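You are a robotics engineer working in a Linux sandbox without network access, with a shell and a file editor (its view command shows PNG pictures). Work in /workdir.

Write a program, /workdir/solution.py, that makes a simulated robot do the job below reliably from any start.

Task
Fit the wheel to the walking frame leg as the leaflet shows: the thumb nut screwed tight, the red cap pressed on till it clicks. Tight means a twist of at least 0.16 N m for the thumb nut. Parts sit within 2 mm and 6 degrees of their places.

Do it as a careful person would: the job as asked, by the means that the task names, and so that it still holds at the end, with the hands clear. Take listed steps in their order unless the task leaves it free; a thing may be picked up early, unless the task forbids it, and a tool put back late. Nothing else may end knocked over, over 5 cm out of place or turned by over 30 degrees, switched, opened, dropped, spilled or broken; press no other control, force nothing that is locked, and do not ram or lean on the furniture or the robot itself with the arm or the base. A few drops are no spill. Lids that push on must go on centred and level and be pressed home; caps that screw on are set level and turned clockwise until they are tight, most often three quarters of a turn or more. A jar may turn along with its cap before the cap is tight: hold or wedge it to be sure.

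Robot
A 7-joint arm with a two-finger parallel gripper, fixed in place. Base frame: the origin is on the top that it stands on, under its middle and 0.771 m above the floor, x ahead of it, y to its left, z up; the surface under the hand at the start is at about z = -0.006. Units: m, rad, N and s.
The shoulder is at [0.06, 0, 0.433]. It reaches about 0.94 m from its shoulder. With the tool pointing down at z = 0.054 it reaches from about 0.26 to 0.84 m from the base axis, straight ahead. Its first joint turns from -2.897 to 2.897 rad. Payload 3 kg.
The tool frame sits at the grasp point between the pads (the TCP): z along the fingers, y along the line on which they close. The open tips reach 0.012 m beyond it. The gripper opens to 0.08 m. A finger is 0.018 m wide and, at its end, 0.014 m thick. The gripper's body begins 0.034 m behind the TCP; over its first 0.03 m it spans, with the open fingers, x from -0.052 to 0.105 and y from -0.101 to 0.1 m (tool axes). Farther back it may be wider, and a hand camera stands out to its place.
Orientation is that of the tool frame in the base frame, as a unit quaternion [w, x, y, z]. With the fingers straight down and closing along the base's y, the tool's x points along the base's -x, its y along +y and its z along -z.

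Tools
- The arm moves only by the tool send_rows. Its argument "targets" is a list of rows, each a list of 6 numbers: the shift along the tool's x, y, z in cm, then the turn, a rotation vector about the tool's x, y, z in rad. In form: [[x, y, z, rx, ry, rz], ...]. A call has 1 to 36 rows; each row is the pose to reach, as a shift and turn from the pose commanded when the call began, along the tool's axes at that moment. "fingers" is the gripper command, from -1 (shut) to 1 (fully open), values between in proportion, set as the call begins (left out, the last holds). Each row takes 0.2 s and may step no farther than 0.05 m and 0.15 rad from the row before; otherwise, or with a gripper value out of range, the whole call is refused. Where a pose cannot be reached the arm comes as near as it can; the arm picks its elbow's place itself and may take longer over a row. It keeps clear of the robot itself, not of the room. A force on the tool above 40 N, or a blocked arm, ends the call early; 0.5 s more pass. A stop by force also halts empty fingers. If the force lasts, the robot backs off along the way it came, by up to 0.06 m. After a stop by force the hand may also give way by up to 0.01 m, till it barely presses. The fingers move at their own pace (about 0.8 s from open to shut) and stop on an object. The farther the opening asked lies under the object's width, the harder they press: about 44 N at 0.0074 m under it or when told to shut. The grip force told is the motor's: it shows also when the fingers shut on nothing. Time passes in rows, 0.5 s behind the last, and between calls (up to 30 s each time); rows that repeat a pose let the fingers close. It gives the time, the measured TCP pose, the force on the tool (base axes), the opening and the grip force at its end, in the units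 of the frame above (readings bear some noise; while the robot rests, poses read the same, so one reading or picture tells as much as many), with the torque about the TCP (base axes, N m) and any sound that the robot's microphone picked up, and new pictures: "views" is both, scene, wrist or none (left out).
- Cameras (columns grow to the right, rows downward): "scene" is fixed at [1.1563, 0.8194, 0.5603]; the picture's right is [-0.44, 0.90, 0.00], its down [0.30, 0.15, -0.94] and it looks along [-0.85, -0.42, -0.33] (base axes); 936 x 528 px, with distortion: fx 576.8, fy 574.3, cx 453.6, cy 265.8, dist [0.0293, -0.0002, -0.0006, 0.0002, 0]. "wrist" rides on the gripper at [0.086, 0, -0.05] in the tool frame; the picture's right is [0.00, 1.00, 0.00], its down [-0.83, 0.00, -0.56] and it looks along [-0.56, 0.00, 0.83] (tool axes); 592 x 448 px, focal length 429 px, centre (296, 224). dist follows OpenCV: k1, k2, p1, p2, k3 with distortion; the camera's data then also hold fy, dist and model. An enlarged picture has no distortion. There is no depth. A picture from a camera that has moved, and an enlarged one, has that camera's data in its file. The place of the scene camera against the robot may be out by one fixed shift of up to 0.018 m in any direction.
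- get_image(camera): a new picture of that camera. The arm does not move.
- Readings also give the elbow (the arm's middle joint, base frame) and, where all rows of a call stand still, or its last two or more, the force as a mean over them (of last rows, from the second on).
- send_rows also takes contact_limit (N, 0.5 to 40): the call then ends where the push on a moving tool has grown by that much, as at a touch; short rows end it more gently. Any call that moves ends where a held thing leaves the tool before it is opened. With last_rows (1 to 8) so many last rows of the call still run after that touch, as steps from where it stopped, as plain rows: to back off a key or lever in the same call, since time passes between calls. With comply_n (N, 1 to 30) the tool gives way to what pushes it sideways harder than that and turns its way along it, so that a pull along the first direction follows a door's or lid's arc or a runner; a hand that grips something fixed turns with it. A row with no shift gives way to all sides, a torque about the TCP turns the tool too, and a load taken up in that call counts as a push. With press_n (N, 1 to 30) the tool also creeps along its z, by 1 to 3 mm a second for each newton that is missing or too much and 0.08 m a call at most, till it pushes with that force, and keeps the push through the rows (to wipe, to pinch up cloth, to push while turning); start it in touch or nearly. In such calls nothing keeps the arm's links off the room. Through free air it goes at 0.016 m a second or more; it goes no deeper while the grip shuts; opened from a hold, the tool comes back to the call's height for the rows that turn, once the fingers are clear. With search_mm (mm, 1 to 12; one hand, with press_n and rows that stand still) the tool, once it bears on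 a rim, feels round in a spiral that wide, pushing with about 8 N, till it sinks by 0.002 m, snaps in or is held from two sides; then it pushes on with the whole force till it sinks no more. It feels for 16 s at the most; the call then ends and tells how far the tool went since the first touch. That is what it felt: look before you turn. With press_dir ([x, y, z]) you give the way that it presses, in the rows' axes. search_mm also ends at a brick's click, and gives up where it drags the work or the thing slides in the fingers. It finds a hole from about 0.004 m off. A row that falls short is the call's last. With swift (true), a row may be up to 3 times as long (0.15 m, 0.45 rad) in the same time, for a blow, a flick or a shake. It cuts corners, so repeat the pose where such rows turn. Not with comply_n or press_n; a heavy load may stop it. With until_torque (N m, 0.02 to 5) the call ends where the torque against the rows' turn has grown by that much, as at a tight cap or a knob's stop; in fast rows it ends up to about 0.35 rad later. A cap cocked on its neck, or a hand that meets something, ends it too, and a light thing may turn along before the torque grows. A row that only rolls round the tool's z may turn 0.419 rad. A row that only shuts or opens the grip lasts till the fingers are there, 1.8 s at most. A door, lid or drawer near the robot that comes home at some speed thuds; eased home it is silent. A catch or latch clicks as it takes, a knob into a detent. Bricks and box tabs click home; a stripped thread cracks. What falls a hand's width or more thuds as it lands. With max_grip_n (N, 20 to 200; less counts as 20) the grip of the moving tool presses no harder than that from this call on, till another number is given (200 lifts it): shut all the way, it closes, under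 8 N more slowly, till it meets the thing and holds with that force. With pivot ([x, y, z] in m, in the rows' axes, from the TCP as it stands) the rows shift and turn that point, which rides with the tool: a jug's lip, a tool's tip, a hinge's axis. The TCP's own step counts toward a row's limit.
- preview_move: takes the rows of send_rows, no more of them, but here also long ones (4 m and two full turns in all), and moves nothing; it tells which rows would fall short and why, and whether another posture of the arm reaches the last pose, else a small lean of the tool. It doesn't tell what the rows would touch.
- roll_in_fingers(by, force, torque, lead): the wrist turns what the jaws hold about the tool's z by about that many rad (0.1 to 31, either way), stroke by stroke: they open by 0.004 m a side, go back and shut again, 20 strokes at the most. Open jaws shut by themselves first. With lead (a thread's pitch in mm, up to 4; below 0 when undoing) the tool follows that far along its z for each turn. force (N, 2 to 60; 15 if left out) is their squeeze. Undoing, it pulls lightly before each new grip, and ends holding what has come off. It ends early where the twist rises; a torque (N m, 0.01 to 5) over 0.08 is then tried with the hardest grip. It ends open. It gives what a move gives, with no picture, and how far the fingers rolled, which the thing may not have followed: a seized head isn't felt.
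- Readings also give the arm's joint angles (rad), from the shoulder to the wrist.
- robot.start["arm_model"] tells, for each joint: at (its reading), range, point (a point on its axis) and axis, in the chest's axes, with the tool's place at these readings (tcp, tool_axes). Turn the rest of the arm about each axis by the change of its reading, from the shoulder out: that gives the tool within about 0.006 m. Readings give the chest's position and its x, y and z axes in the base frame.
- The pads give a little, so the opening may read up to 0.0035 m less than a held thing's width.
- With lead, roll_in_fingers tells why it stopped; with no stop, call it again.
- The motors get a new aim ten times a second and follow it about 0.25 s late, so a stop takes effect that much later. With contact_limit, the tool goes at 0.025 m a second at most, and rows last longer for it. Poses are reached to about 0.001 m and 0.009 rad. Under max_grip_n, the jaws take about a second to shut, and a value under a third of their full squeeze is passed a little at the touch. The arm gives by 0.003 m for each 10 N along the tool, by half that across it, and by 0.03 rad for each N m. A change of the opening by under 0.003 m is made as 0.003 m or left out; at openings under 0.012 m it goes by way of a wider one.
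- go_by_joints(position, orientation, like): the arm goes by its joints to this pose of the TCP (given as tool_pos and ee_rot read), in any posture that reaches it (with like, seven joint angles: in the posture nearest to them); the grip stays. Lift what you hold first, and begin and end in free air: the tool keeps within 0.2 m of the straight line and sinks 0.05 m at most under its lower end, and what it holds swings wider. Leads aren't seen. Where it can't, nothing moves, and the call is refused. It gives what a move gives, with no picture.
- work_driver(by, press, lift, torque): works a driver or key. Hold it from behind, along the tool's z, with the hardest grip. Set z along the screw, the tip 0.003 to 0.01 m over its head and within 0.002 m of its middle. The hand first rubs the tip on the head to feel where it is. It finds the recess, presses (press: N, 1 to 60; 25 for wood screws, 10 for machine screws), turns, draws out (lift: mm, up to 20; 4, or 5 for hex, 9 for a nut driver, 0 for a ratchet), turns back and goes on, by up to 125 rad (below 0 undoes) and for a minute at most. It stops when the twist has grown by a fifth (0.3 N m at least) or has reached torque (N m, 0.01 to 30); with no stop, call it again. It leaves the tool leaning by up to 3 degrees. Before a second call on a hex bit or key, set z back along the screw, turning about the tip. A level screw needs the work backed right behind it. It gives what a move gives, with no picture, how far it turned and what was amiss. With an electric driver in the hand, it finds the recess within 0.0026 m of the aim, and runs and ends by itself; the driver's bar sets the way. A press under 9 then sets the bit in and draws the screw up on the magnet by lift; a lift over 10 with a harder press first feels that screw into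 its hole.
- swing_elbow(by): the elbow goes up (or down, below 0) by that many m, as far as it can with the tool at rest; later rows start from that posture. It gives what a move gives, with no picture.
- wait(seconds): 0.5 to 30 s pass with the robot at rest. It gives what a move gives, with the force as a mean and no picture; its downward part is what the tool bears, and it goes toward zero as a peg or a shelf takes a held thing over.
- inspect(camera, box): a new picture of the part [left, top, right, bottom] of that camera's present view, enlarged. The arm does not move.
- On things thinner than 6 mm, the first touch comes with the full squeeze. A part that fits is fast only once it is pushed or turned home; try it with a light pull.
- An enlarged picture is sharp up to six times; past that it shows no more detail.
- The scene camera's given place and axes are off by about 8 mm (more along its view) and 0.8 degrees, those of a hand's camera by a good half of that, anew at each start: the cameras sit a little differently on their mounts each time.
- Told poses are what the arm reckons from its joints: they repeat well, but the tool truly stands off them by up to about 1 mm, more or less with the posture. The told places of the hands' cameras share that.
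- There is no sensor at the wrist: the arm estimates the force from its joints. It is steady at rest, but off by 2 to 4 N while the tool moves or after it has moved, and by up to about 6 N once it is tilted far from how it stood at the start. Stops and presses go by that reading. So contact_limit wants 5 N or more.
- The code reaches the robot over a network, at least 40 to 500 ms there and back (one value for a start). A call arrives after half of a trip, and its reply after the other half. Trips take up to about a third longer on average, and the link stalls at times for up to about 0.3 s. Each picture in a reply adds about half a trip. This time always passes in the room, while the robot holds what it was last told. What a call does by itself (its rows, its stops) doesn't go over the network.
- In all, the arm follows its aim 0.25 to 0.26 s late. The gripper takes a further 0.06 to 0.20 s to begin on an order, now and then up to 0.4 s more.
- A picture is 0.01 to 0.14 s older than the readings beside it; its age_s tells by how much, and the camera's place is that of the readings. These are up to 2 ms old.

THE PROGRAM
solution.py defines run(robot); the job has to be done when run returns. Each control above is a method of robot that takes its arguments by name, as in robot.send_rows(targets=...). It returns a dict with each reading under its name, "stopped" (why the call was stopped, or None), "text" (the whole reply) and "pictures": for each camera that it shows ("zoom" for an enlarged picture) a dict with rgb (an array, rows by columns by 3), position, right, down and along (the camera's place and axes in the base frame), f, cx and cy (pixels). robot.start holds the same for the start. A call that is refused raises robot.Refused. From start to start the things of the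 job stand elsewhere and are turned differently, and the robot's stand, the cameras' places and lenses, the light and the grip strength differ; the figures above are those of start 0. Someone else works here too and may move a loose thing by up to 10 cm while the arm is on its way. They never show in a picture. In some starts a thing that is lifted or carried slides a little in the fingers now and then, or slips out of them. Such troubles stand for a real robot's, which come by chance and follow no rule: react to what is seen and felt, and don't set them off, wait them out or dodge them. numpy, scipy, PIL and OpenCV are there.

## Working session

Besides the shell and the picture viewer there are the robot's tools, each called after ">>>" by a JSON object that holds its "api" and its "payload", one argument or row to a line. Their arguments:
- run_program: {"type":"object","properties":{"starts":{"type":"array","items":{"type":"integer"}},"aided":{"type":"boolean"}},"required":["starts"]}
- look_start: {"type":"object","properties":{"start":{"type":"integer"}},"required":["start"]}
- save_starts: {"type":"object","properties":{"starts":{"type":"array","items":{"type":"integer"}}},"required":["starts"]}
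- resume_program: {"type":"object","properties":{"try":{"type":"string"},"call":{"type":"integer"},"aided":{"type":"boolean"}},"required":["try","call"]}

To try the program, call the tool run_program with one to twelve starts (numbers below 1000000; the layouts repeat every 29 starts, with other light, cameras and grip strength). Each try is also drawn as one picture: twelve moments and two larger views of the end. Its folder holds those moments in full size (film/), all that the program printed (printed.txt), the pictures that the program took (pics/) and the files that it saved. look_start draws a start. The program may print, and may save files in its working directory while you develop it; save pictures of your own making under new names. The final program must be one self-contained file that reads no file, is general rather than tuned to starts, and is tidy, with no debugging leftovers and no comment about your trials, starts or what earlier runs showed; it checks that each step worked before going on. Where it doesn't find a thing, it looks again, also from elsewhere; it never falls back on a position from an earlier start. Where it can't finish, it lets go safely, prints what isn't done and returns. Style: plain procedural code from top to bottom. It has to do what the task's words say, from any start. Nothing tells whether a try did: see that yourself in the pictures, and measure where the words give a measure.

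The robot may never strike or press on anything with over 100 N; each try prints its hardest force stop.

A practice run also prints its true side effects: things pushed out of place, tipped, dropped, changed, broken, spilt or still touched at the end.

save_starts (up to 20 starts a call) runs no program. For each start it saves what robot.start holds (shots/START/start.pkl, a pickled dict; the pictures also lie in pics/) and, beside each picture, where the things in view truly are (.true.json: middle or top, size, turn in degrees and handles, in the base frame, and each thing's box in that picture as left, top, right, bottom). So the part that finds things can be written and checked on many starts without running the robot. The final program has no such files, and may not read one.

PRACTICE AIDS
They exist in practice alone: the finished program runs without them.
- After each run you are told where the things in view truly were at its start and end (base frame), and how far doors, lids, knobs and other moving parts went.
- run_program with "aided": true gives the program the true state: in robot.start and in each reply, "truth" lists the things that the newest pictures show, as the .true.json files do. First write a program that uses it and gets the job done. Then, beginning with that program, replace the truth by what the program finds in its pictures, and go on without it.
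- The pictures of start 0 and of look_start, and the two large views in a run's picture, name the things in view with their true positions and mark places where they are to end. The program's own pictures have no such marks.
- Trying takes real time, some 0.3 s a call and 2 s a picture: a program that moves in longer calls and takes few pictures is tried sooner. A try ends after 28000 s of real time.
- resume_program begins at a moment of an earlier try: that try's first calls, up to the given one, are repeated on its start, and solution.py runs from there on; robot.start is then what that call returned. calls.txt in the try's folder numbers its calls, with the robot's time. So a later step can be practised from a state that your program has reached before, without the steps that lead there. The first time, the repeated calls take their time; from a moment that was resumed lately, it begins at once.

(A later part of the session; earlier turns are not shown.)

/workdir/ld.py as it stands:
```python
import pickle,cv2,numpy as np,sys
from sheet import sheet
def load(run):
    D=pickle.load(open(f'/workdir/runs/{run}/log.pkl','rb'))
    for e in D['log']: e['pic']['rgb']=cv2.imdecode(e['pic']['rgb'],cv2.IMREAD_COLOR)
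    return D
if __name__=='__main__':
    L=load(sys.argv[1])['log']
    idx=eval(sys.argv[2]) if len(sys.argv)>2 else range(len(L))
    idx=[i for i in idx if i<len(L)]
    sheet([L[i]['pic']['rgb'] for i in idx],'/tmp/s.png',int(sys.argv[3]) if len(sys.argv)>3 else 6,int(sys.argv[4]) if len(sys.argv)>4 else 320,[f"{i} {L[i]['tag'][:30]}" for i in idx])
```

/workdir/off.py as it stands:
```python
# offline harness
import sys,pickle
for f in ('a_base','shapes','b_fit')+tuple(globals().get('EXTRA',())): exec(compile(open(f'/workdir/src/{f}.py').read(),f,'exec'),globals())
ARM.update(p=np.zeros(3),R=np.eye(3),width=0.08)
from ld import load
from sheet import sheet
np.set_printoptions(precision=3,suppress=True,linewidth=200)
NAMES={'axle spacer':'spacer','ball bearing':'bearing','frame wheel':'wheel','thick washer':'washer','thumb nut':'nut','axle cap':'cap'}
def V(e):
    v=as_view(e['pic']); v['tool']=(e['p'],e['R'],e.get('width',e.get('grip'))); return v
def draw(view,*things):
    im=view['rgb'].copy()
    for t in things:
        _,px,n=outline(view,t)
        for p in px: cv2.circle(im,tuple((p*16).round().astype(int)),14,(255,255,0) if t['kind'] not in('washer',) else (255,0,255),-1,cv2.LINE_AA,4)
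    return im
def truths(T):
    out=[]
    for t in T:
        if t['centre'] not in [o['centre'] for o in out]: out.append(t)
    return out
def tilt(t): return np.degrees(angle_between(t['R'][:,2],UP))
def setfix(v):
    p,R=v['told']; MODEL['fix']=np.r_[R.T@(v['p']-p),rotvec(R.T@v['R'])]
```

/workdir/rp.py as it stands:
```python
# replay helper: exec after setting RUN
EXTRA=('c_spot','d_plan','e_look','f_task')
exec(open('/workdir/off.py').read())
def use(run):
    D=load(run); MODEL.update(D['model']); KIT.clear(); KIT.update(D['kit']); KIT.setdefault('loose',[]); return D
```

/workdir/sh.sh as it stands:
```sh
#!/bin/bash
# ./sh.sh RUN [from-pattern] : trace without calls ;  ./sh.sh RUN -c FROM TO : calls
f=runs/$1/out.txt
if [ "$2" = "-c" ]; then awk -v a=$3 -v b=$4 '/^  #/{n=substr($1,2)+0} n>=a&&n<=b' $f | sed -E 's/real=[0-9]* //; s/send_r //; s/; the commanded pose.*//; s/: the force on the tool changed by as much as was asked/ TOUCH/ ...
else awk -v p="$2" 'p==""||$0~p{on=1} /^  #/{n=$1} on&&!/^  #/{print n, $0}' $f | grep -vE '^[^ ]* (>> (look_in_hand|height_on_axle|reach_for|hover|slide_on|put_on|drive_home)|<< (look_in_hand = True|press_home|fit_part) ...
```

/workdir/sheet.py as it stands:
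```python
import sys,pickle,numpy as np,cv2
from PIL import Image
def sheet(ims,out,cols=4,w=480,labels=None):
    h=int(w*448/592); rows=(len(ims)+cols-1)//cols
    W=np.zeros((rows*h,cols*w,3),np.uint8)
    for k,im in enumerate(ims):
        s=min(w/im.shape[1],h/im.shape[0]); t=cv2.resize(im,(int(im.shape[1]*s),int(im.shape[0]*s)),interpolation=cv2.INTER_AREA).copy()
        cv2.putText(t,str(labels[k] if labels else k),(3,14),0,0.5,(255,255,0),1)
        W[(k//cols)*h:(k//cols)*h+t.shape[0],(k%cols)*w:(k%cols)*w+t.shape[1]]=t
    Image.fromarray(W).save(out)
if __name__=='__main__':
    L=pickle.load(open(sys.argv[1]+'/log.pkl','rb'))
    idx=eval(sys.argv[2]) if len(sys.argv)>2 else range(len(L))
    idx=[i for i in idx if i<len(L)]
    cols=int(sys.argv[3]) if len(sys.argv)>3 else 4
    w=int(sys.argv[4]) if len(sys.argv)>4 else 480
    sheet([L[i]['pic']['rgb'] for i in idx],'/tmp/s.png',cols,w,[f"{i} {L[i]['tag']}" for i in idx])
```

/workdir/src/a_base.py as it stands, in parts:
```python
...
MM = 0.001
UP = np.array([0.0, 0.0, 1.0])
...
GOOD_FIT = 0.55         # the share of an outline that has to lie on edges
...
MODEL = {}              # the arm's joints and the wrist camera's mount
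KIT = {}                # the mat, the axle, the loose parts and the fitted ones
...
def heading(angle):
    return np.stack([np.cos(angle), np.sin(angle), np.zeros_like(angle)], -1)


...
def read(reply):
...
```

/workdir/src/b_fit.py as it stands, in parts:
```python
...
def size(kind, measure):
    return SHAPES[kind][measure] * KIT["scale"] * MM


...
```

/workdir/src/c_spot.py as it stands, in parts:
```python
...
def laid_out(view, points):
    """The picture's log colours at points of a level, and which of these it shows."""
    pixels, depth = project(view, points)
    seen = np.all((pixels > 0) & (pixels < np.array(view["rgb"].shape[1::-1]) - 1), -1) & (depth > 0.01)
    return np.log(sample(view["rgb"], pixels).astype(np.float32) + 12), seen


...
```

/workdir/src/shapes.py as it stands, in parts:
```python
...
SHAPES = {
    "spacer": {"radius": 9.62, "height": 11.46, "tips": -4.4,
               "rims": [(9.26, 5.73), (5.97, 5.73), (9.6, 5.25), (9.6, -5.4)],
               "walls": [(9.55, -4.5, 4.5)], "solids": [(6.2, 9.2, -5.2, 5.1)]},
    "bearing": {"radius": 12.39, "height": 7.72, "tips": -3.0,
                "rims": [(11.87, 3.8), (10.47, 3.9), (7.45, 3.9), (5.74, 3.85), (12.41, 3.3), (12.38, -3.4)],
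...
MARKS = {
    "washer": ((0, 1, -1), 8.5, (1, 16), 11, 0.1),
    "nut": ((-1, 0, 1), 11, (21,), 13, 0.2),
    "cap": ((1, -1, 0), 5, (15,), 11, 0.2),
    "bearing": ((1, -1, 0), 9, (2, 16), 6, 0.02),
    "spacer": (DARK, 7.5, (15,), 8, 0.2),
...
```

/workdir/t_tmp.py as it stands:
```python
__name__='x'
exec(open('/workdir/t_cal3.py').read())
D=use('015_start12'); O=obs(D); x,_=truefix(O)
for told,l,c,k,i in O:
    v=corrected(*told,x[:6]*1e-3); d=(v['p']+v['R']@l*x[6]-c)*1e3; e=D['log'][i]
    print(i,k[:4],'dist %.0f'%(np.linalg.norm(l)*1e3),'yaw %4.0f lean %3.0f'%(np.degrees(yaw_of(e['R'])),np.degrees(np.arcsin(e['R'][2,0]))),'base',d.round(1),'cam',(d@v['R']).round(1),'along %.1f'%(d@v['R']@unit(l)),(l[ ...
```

```bash
cd /workdir && cat > mv.py <<'E'
# which other things moved between pictures
import pickle,sys,glob,numpy as np
PARTS=('axle spacer','ball bearing','frame wheel','thick washer','thumb nut','axle cap','tablet','rechargeable battery')
for r in sorted(glob.glob(f'/workdir/runs/{sys.argv[1]}*')):
    D=pickle.load(open(r+'/log.pkl','rb')); last={}; o=[]
    for i,e in enumerate(D['log']):
        names=[t['name'] for t in e['truth'] or []]
        for t in e['truth'] or []:
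            n=t['name']
            if n in PARTS or names.count(n)>1: continue
            c=np.array(t['centre'])
            if n in last and np.linalg.norm(c-last[n][0])>(0.0035 if 'leg' in n else 0.0025): o.append(f"{n} #{last[n][1]}-{e['n']} {((c-last[n][0])*1e3).round().tolist()}")
            last[n]=c,e['n']
    if o: print(r[14:],o)
E
python3 mv.py 01[345]; ./sh.sh 015_start12 -c 90 124 q | grep -v FIT | sed -E 's/Mz [-0-9.]* //; s/<calibrate_on//; s/<measure_kit//; s/w 0.08.*\{\}//' | cut -c1-170 | grep -v wait
```

```text
013_start4 ['walking frame leg #338-347 [-4.0, 0.0, 0.0]']
015_start12 ['crusher lever #95-100 [-1.0, 15.0, 0.0]', 'tablet crusher #95-100 [1.0, 14.0, 0.0]', 'crusher lever #100-107 [4.0, -3.0, 0.0]', 'tablet crusher #100-107 [3.0, -2.0, 0.0]', 'walking frame leg #176-198 [5.0, 8.0, 12.0]']
  #90 move<travel t=106.7 [0.2992, 0.5649, 0.1682] F [-0.8, 0.0, 4.1] q [0.95, 0.63, 0.18, 1.9, 0.29, 0.71, 1.11]  
  #91 go_by_ sweep<travel t=111.0 [0.1795, 0.425, 0.1685] F [0.7, 0.5, 2.7] q [0.89, 0.28, 0.37, 2.6, 0.18, 0.24, -1.48]  
  #92 move<sweep<travel t=112.0 [0.1248, 0.4634, 0.1683] F [0.7, -0.5, 3.5] q [1.04, 0.32, 0.35, 2.53, 0.12, 0.26, -1.3]  
  #93 move<travel t=113.2 [0.1251, 0.4649, 0.0977] F [-0.2, -0.8, 2.4] q [1.11, 0.54, 0.26, 2.46, 0.05, 0.1, -1.26]  
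  #95 picture 25 close_picture
  #96 move<travel t=116.2 [0.1251, 0.4638, 0.1679] F [0.0, -0.2, 2.5] q [1.06, 0.32, 0.34, 2.53, 0.12, 0.25, -1.3]  
  #97 go_by_ sweep<travel t=117.6 [0.1285, 0.5592, 0.1681] F [-1.8, -4.2, 2.3] q [1.41, 0.48, 0.04, 2.16, -0.04, 0.49, -1.08]  
  #98 move<travel t=118.4 [0.1279, 0.5605, 0.1621] F [-4.7, -6.0, 6.6] q [1.4, 0.5, 0.04, 2.16, -0.04, 0.46, -1.08]  
  #100 picture 26 close_picture
  #101 move<travel t=121.1 [0.1291, 0.5599, 0.1648] F [-3.3, -6.8, 0.9] q [1.4, 0.5, 0.04, 2.16, -0.05, 0.49, -1.08]  
  #102 move<sweep<travel t=122.5 [0.2268, 0.4893, 0.1705] F [0.1, 0.2, 0.4] q [1.19, 0.39, 0.04, 2.34, -0.03, 0.41, -1.3]  
  #103 go_by_ sweep<travel t=124.5 [0.1824, 0.4284, 0.1686] F [-0.2, 0.0, 0.4] q [1.44, 0.29, -0.13, 2.48, -0.08, 0.5, -0.47]  
  #104 move<sweep<travel t=125.7 [0.1171, 0.4766, 0.1679] F [-0.7, -0.2, 0.2] q [1.56, 0.36, -0.09, 2.36, -0.05, 0.57, -0.35]  
  #105 move<travel t=127.1 [0.1185, 0.4757, 0.0935] F [-0.1, -1.2, 1.3] q [1.53, 0.56, -0.07, 2.31, -0.04, 0.42, -0.34]  
  #107 picture 27 close_picture
  #108 move<travel t=130.1 [0.1184, 0.4756, 0.1682] F [1.0, -1.0, 1.6] q [1.56, 0.35, -0.1, 2.37, -0.04, 0.56, -0.35]  
  #109 go_by_ sweep<travel t=132.3 [0.057, 0.4116, 0.1688] F [0.5, -0.7, 2.9] q [0.94, 0.38, 0.55, 2.86, 0.02, -0.46, -0.46]  
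  #110 move<travel t=133.1 [0.0577, 0.411, 0.1503] F [1.5, -0.7, 3.7] q [0.99, 0.46, 0.5, 2.84, 0.04, -0.51, -0.5]  
  #112 picture 28 close_picture
  #113 move<travel t=135.9 [0.0571, 0.411, 0.1684] F [1.8, -1.0, 1.8] q [0.94, 0.38, 0.55, 2.86, 0.02, -0.46, -0.46]  
  #114 move<sweep<travel t=137.1 [0.1305, 0.357, 0.1688] F [-0.9, 0.6, 2.0] q [0.58, 0.34, 0.54, 2.97, -0.32, -0.47, -0.48]  
  #115 go_by_ sweep<travel t=140.0 [0.1796, 0.4255, 0.1687] F [-0.4, -1.1, 2.0] q [0.98, 0.27, 0.28, 2.55, 0.19, 0.37, 1.12]  
  #116 move<sweep<travel t=141.0 [0.1233, 0.4658, 0.1685] F [1.9, 0.1, 1.5] q [1.11, 0.33, 0.29, 2.47, 0.14, 0.38, 1.3]  
  #117 move<travel t=142.3 [0.1236, 0.4659, 0.0862] F [1.3, -0.2, 0.9] q [1.15, 0.57, 0.24, 2.4, 0.1, 0.2, 1.29]  
  #119 picture 29 close_picture
  #120 move<travel t=145.3 [0.1235, 0.4655, 0.1684] F [1.1, 1.9, 1.2] q [1.1, 0.33, 0.3, 2.48, 0.15, 0.38, 1.28]  
  #121 go_by_ sweep<travel t=146.7 [0.1836, 0.4701, 0.1686] F [1.7, -1.6, 4.3] q [0.74, 0.39, 0.52, 2.44, 0.34, 0.34, 1.34]  
  #122 move<travel t=147.7 [0.184, 0.4707, 0.114] F [1.9, 0.3, 3.1] q [0.78, 0.56, 0.46, 2.4, 0.3, 0.22, 1.33]  
  #124 picture 30 close_picture
<< calibrate_on = True
   fix [  4.1107   4.607    2.2499  -9.0779 -22.1439  -1.6488] scale 1.0338029756165157
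<< measure_kit = None
   fix [  4.1107   4.607    2.2499  -9.0779 -22.1439  -1.6488] scale 1.0338029756165157
   part washer [0.3781 0.4712 0.0088] err [8.1, 1.2, 4.8] truetilt 0
   part nut [0.3364 0.4949 0.0036] err [8.4, 1.9, 1.6] truetilt 0
   part cap [ 0.2402  0.557  -0.0009] err [7.2, 3.0, -2.9] truetilt 0
   part bearing [ 0.2445  0.2373 -0.0027] err [7.5, -0.7, -0.7] truetilt 0
   part spacer [ 0.1172  0.4771 -0.0106] err [6.2, 2.1, -6.6] truetilt 0
   part bearing [ 0.1782  0.203  -0.0026] err [8.2, -1.0, -0.6] truetilt 0
   part wheel [0.406  0.6031 0.0129] err [6.0, 1.1, 0.9] truetilt 0
   part axle [0.2285 0.4532 0.1053] err [-0.5, 1.4, 0.3] truetilt 0
   mat [0.2656 0.4328 0.    ] [0.3246 0.1097] -0.006309014843624769
>> height_on_axle spacer -73.4
```

```bash
cd /workdir && ./sh.sh 015_start15 "fit_part wheel" | cut -c1-170 | head -40; ./sh.sh 015_start16 "fit_part wheel" | cut -c1-170 | head -20; ./sh.sh 015_start13 -c 160 172 | cut -c1-200
```

```text
#145 >> fit_part wheel -49.7 -1.5
#145 >> clear_way_for_wheel -49.7
#145 >> search
#148 FIT pic 43 fit_lying<scan<search cap sup 0.80 p [0.1815 0.1707 0.0252] tilt 14.8 d [6.3, 0.2, 19.6] err [-277.5, -293.3, 19.2] truetilt 0
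#149 FIT pic 44 fit_lying<scan<search bearing sup 0.22 p [-0.0314  0.3461 -0.0004] tilt 20.1 d [4.4, 2.7, -3.0] err [-213.4, 179.1, -3.4] truetilt 0
#150 FIT pic 45 fit_lying<scan<search bearing sup 0.23 p [-0.0693  0.3077  0.0027] tilt 13.9 d [0.5, -3.8, -0.0] err [-251.3, 140.7, -0.3] truetilt 0
#151 FIT pic 46 fit_lying<scan<search bearing sup 0.23 p [-0.0612  0.3134  0.005 ] tilt 19.8 d [-2.4, -6.0, 2.3] err [-243.2, 146.4, 2.0] truetilt 0
#154 FIT pic 48 fit_lying<scan<search washer sup 0.71 p [0.421  0.4011 0.01  ] tilt 0.7 d [-0.4, 0.5, 1.2] err [0.0, -0.9, 1.0] truetilt 0
#155 FIT pic 49 fit_lying<scan<search nut sup 0.68 p [0.3542 0.447  0.0065] tilt 1.7 d [0.8, 0.4, -0.8] err [0.2, -1.0, -0.5] truetilt 0
#158 FIT pic 51 fit_lying<scan<search wheel sup 0.86 p [0.4906 0.5864 0.0165] tilt 0.2 d [2.4, -1.9, 1.1] err [0.6, -1.6, -0.5] truetilt 0
#166 FIT pic 54 fit_lying<scan<search bearing sup 0.20 p [0.4005 0.253  0.0026] tilt 18.5 d [-6.4, -6.9, -0.1] err [122.5, -150.0, -41.4] truetilt 0
#167 FIT pic 55 fit_lying<scan<search bearing sup 0.15 p [0.1895 0.2927 0.0038] tilt 3.6 d [-2.4, -5.2, 1.1] err [7.5, 125.7, 0.8] truetilt 0
#175 FIT pic 58 fit_lying<scan<search bearing sup 0.18 p [0.0427 0.5299 0.0021] tilt 10.8 d [-8.5, -1.4, -0.5] err [-235.3, 126.9, -41.9] truetilt 0
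#176 FIT pic 59 fit_lying<scan<search bearing sup 0.15 p [0.2353 0.3824 0.0041] tilt 8.9 d [4.0, 3.1, 1.4] err [-42.7, -20.6, -39.9] truetilt 0
#177 FIT pic 60 fit_lying<scan<search bearing sup 0.25 p [-0.0229  0.3557  0.0033] tilt 15.6 d [7.9, 1.3, 0.7] err [-204.9, 188.7, 0.3] truetilt 0
#181 FIT pic 62 fit_lying<scan<search bearing sup 0.17 p [0.1676 0.3153 0.0052] tilt 10.0 d [-4.6, -5.1, 2.5] err [-110.4, -87.7, -38.8] truetilt 0
#182 FIT pic 63 fit_lying<scan<search bearing sup 0.15 p [ 0.2284  0.3773 -0.0014] tilt 11.1 d [-3.8, -4.1, -4.1] err [-49.6, -25.7, -45.4] truetilt 0
#184 >> let_go
#186 << let_go = None
#140 >> fit_part wheel -49.7 -1.5
#140 >> clear_way_for_wheel -49.7
#140 >> search
#143 FIT pic 42 fit_lying<scan<search cap sup 0.91 p [0.1195 0.3729 0.0221] tilt 12.9 d [4.5, -0.5, 19.8] err [-46.5, -264.1, 19.1] truetilt 0
#144 FIT pic 43 fit_lying<scan<search bearing sup 0.22 p [-0.1421  0.4531 -0.0044] tilt 10.3 d [-0.1, 2.8, -3.6] err [-265.1, 84.1, -3.4] truetilt 0
#147 FIT pic 45 fit_lying<scan<search washer sup 0.72 p [0.2081 0.6793 0.0063] tilt 0.8 d [0.1, -0.6, 0.9] err [-0.9, 0.3, 1.3] truetilt 0
#148 FIT pic 46 fit_lying<scan<search nut sup 0.77 p [0.1514 0.6925 0.0042] tilt 0.6 d [1.5, -0.1, 0.2] err [-0.6, 0.5, 1.2] truetilt 0
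#151 FIT pic 48 fit_lying<scan<search bearing sup 0.26 p [ 0.2396  1.0595 -0.0054] tilt 18.9 d [0.1, -5.6, -4.6] err [150.6, 446.5, -44.4] truetilt 0
#152 FIT pic 49 fit_lying<scan<search bearing sup 0.23 p [0.2441 1.0441 0.0014] tilt 8.9 d [-3.3, 4.0, 2.2] err [155.1, 431.1, -37.6] truetilt 0
#153 FIT pic 50 fit_lying<scan<search wheel sup 0.86 p [0.1883 0.8156 0.0117] tilt 0.2 d [5.1, 3.5, -0.6] err [-0.7, 0.6, -0.3] truetilt 0
#159 FIT pic 53 fit_lying<scan<search bearing sup 0.35 p [0.072  0.6137 0.0067] tilt 17.4 d [3.2, -1.1, 7.4] err [-17.0, 0.7, -32.3] truetilt 0
#160 FIT pic 54 fit_lying<scan<search bearing sup 0.20 p [0.0681 0.4778 0.0024] tilt 12.5 d [-0.7, -3.0, 3.1] err [-54.9, 108.8, 3.4] truetilt 0
#163 FIT pic 56 fit_lying<scan<search bearing sup 0.22 p [-0.0587  0.9688  0.0004] tilt 19.7 d [-6.6, -1.7, 1.2] err [-147.7, 355.8, -38.6] truetilt 0
#164 FIT pic 57 fit_lying<scan<search bearing sup 0.21 p [ 0.0739  0.9933 -0.0031] tilt 5.7 d [-5.0, -10.3, -2.4] err [-15.1, 380.3, -42.1] truetilt 0
#169 FIT pic 59 fit_lying<scan<search bearing sup 0.15 p [ 0.0638  0.5773 -0.0019] tilt 17.0 d [2.4, 5.8, -1.2] err [-25.2, -35.7, -40.9] truetilt 0
#170 FIT pic 60 fit_lying<scan<search bearing sup 0.16 p [ 0.0414  0.4941 -0.0017] tilt 9.4 d [-0.1, 3.6, -0.9] err [-47.6, -118.9, -40.7] truetilt 0
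#171 FIT pic 61 fit_lying<scan<search bearing sup 0.23 p [-0.1548  0.4046  0.0002] tilt 14.2 d [3.8, 8.1, 1.0] err [-277.8, 35.6, 1.2] truetilt 0
#174 FIT pic 63 fit_lying<scan<search bearing sup 0.17 p [0.0399 0.4865 0.0007] tilt 7.7 d [-0.5, -4.4, 1.4] err [-49.1, -126.5, -38.3] truetilt 0
#175 FIT pic 64 fit_lying<scan<search bearing sup 0.17 p [ 0.0606  0.5675 -0.0054] tilt 11.8 d [-1.9, -4.4, -4.6] err [-28.4, -45.5, -44.4] truetilt 0
#176 FIT pic 65 fit_lying<scan<search bearing sup 0.12 p [-0.2846  0.6848 -0.0009] tilt 10.3 d [0.9, 0.9, -0.1] err [-373.6, 71.8, -39.9] truetilt 0
  #160 move<feel<pick<fit_part t=220.8 [0.7322, -0.0035, 0.0309] F [-0.4, 1.4, 0.9] Mz 0.29 w 0.0469 {'lim': 7} 
  #161 set_jaws<pick<fit_part<fit_part t=222.7 [0.7324, -0.0033, 0.0309] F [-1.1, 1.2, 1.6] Mz -0.06 w 0.0367 {'fingers': -1.0} 
  #162 move<pick<fit_part<fit_part t=224.1 [0.7323, -0.0031, 0.0364] F [-0.6, 1.7, -1.1] Mz 0.02 w 0.0367 {} 
  #163 move<pick<fit_part<fit_part t=225.5 [0.7319, -0.0041, 0.0795] F [-0.8, 0.2, -0.7] Mz -0.12 w 0.0367 {} 
>> look_in_hand
  #164 picture 55 close_picture<look_in_hand<pick<fit_part
FIT pic 55 look_in_hand<pick<fit_part wheel sup 0.83 p [ 0.7326 -0.0042  0.06  ] tilt 0.4 d [1.0, 0.7, 0.7] err [0.6, -0.2, -1.0] truetilt 0 cpu 0.1
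<< look_in_hand = True
   held [-0.65   -0.1603 19.5495] axis [ 0.0039  0.006  -1.    ]
<< pick = True
>> put_on_axle wheel -49.7 -1.5
>> hover .
  #165 move<travel<look_at_axle<hover t=227.6 [0.7318, -0.0032, 0.1614] F [0.3, 0.1, 1.2] Mz -0.08 w 0.017 {} heard: thud / stopped in row 3: the held thing left the tool
<< hover = False
>> lost .
  #166 set_jaws<lost<put_on_axle<fit_part t=229.4 [0.7316, -0.003, 0.1614] F [-0.6, 1.4, -0.5] Mz 0.11 w 0.08 {'fingers': 1.0} 
>> search .
  #167 move<travel<go_and_see<search t=230.9 [0.7428, -0.0017, 0.205] F [-0.1, 0.4, -0.2] Mz 0.04 w 0.08 {} 
  #168 picture 56 wide_picture<scan<search<lost
  #169 picture 57 close_picture<scan<search<lost
FIT pic 57 fit_lying<scan<search wheel sup 0.90 p [0.7302 0.0014 0.0101] tilt 0.3 d [3.9, -2.3, -1.9] err [-0.8, -0.6, -1.9] truetilt 0 cpu 0.2
<< search = None
<< lost = None
<< put_on_axle = False
>> clear_way_for_wheel -49.7
>> search
  #170 go_by_ sweep<travel<go_and_see<search t=235.1 [0.4194, 0.0215, 0.2616] F [2.1, 0.1, 0.4] Mz 0.19 w 0.08 {} 
  #171 move<travel<go_and_see<search t=236.7 [0.3058, 0.0146, 0.2608] F [0.1, -0.2, -0.7] Mz 0.19 w 0.08 {} 
  #172 picture 58 wide_picture<scan<search<clear_way_for_wheel
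```

```bash
cd /workdir && cat > t_col.py <<'E'
exec(open('/workdir/rp.py').read())
import glob,os,collections
S=collections.defaultdict(list)
for r in sorted(glob.glob('/workdir/runs/01[345]*')):
    D=use(os.path.basename(r))
    for e in D['log']:
        if not e['fits'] or not ('scan' in e['tag'] or 'reach' in e['tag']): continue
        f=e['fits'][-1]; fit=f['fit']
        if fit['support']<GOOD_FIT: continue
        c=[(np.linalg.norm((t['centre']-fit['p'])[:2]),NAMES[t['name']]) for t in e['truth'] if t['name'] in NAMES]
        if not c: continue
        true=min(c)[1]
        MODEL['fix']=e['fix']; v=V(e); KIT['scale']=f['scale']
        for k,(mix,ring,*_) in MARKS.items():
            if k=='axle' or (k=='wheel')!=(true=='wheel'): continue
            P=fit['p']+(heading(np.arange(24)*np.pi/12)*ring*MM*SHAPES[fit['kind']]['radius']/SHAPES[k]['radius']+UP*size(fit['kind'],'height')/2)@fit['R'].T
            S[k,true].append(np.median(laid_out(v,P[None])[0]@mix))
for k in sorted(S): print(k,len(S[k]),np.percentile(S[k],[0,50,100]).round(2))
E
python3 t_col.py
```

```text
('bearing', 'bearing') 117 [0.24 0.65 1.41]
('bearing', 'cap') 55 [0.04 0.9  1.08]
('bearing', 'nut') 55 [-0.66 -0.41 -0.24]
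('bearing', 'spacer') 61 [-0.1   0.01  0.1 ]
('bearing', 'washer') 49 [0.08 0.17 0.35]
('cap', 'bearing') 117 [-0.11  0.    0.16]
('cap', 'cap') 55 [0.05 0.84 1.14]
('cap', 'nut') 55 [-0.67 -0.42 -0.24]
('cap', 'spacer') 61 [-0.15 -0.01  0.12]
('cap', 'washer') 49 [0.08 0.17 0.36]
('nut', 'bearing') 117 [-1.35 -0.75 -0.01]
('nut', 'cap') 55 [-1.58 -0.91 -0.02]
('nut', 'nut') 55 [0.48 0.76 1.26]
('nut', 'spacer') 61 [-0.19 -0.04  0.17]
('nut', 'washer') 49 [-2.39 -1.12 -0.84]
('spacer', 'bearing') 117 [-5.26 -4.92 -4.39]
('spacer', 'cap') 55 [-5.47 -4.65 -4.32]
('spacer', 'nut') 55 [-5.18 -4.91 -4.62]
('spacer', 'spacer') 61 [-4.96 -4.51 -4.11]
('spacer', 'washer') 49 [-5.13 -4.69 -3.96]
('washer', 'bearing') 117 [-0.19  0.08  0.41]
('washer', 'cap') 55 [-0.21  0.06  0.79]
('washer', 'nut') 55 [-0.64 -0.35 -0.19]
('washer', 'spacer') 61 [-0.08  0.02  0.11]
('washer', 'washer') 49 [0.65 0.95 2.2 ]
('wheel', 'wheel') 49 [-5.3  -4.59 -4.3 ]
```

```bash
cd /workdir && sed -e "s/^for k in sorted(S).*//" t_col.py > t_tmp.py && cat >> t_tmp.py <<'E'
            if k==true and S[k,true][-1]<{'cap':0.6,'bearing':0.35}.get(k,-9): print(r[14:],k,fit['kind'],e['n'],e['tag'][:30],round(fit['support'],2),S[k,true][-1].round(2),round(min(c)[0],3))
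E
python3 t_tmp.py
```

```text
014_start6 bearing bearing 14 scan<survey<measure_kit 0.85 0.33 0.003
015_start13 bearing bearing 13 scan<survey<measure_kit 0.75 0.32 0.003
015_start13 bearing bearing 144 scan<search<clear_way_for_whee 0.78 0.29 0.002
015_start13 bearing bearing 176 scan<search<clear_way_for_whee 0.78 0.31 0.002
015_start14 bearing bearing 13 scan<survey<measure_kit 0.87 0.27 0.007
015_start15 bearing cap 148 scan<search<clear_way_for_whee 0.8 0.24 0.004
015_start2 bearing bearing 144 scan<search<clear_way_for_whee 0.84 0.28 0.001
015_start2 cap cap 149 scan<search<clear_way_for_whee 0.8 0.05 0.001
015_start6 bearing bearing 14 scan<survey<measure_kit 0.84 0.34 0.003
```

```bash
cd /workdir && grep -A1 '#149 pic' runs/015_start2/out.txt; python3 - <<'E'
from ld import *
L=load('015_start2')['log']
idx=[i for i,e in enumerate(L) if e['n'] in(144,146,147,149,150)]+[i for i,e in enumerate(L) if e['fits'] and e['fits'][-1]['fit']['kind']=='cap'][:3]
sheet([L[i]['pic']['rgb'] for i in idx],'/tmp/s.png',4,300,[f"{i} {L[i]['n']}" for i in idx])
E
```

```text
  #149 picture 47 close_picture<scan<search<clear_way_for_wheel
FIT pic 47 fit_lying<scan<search cap sup 0.80 p [0.0475 0.7169 0.002 ] tilt 3.6 d [6.2, 0.1, -0.4] err [0.5, -1.1, -0.0] truetilt 0 cpu 0.1
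```

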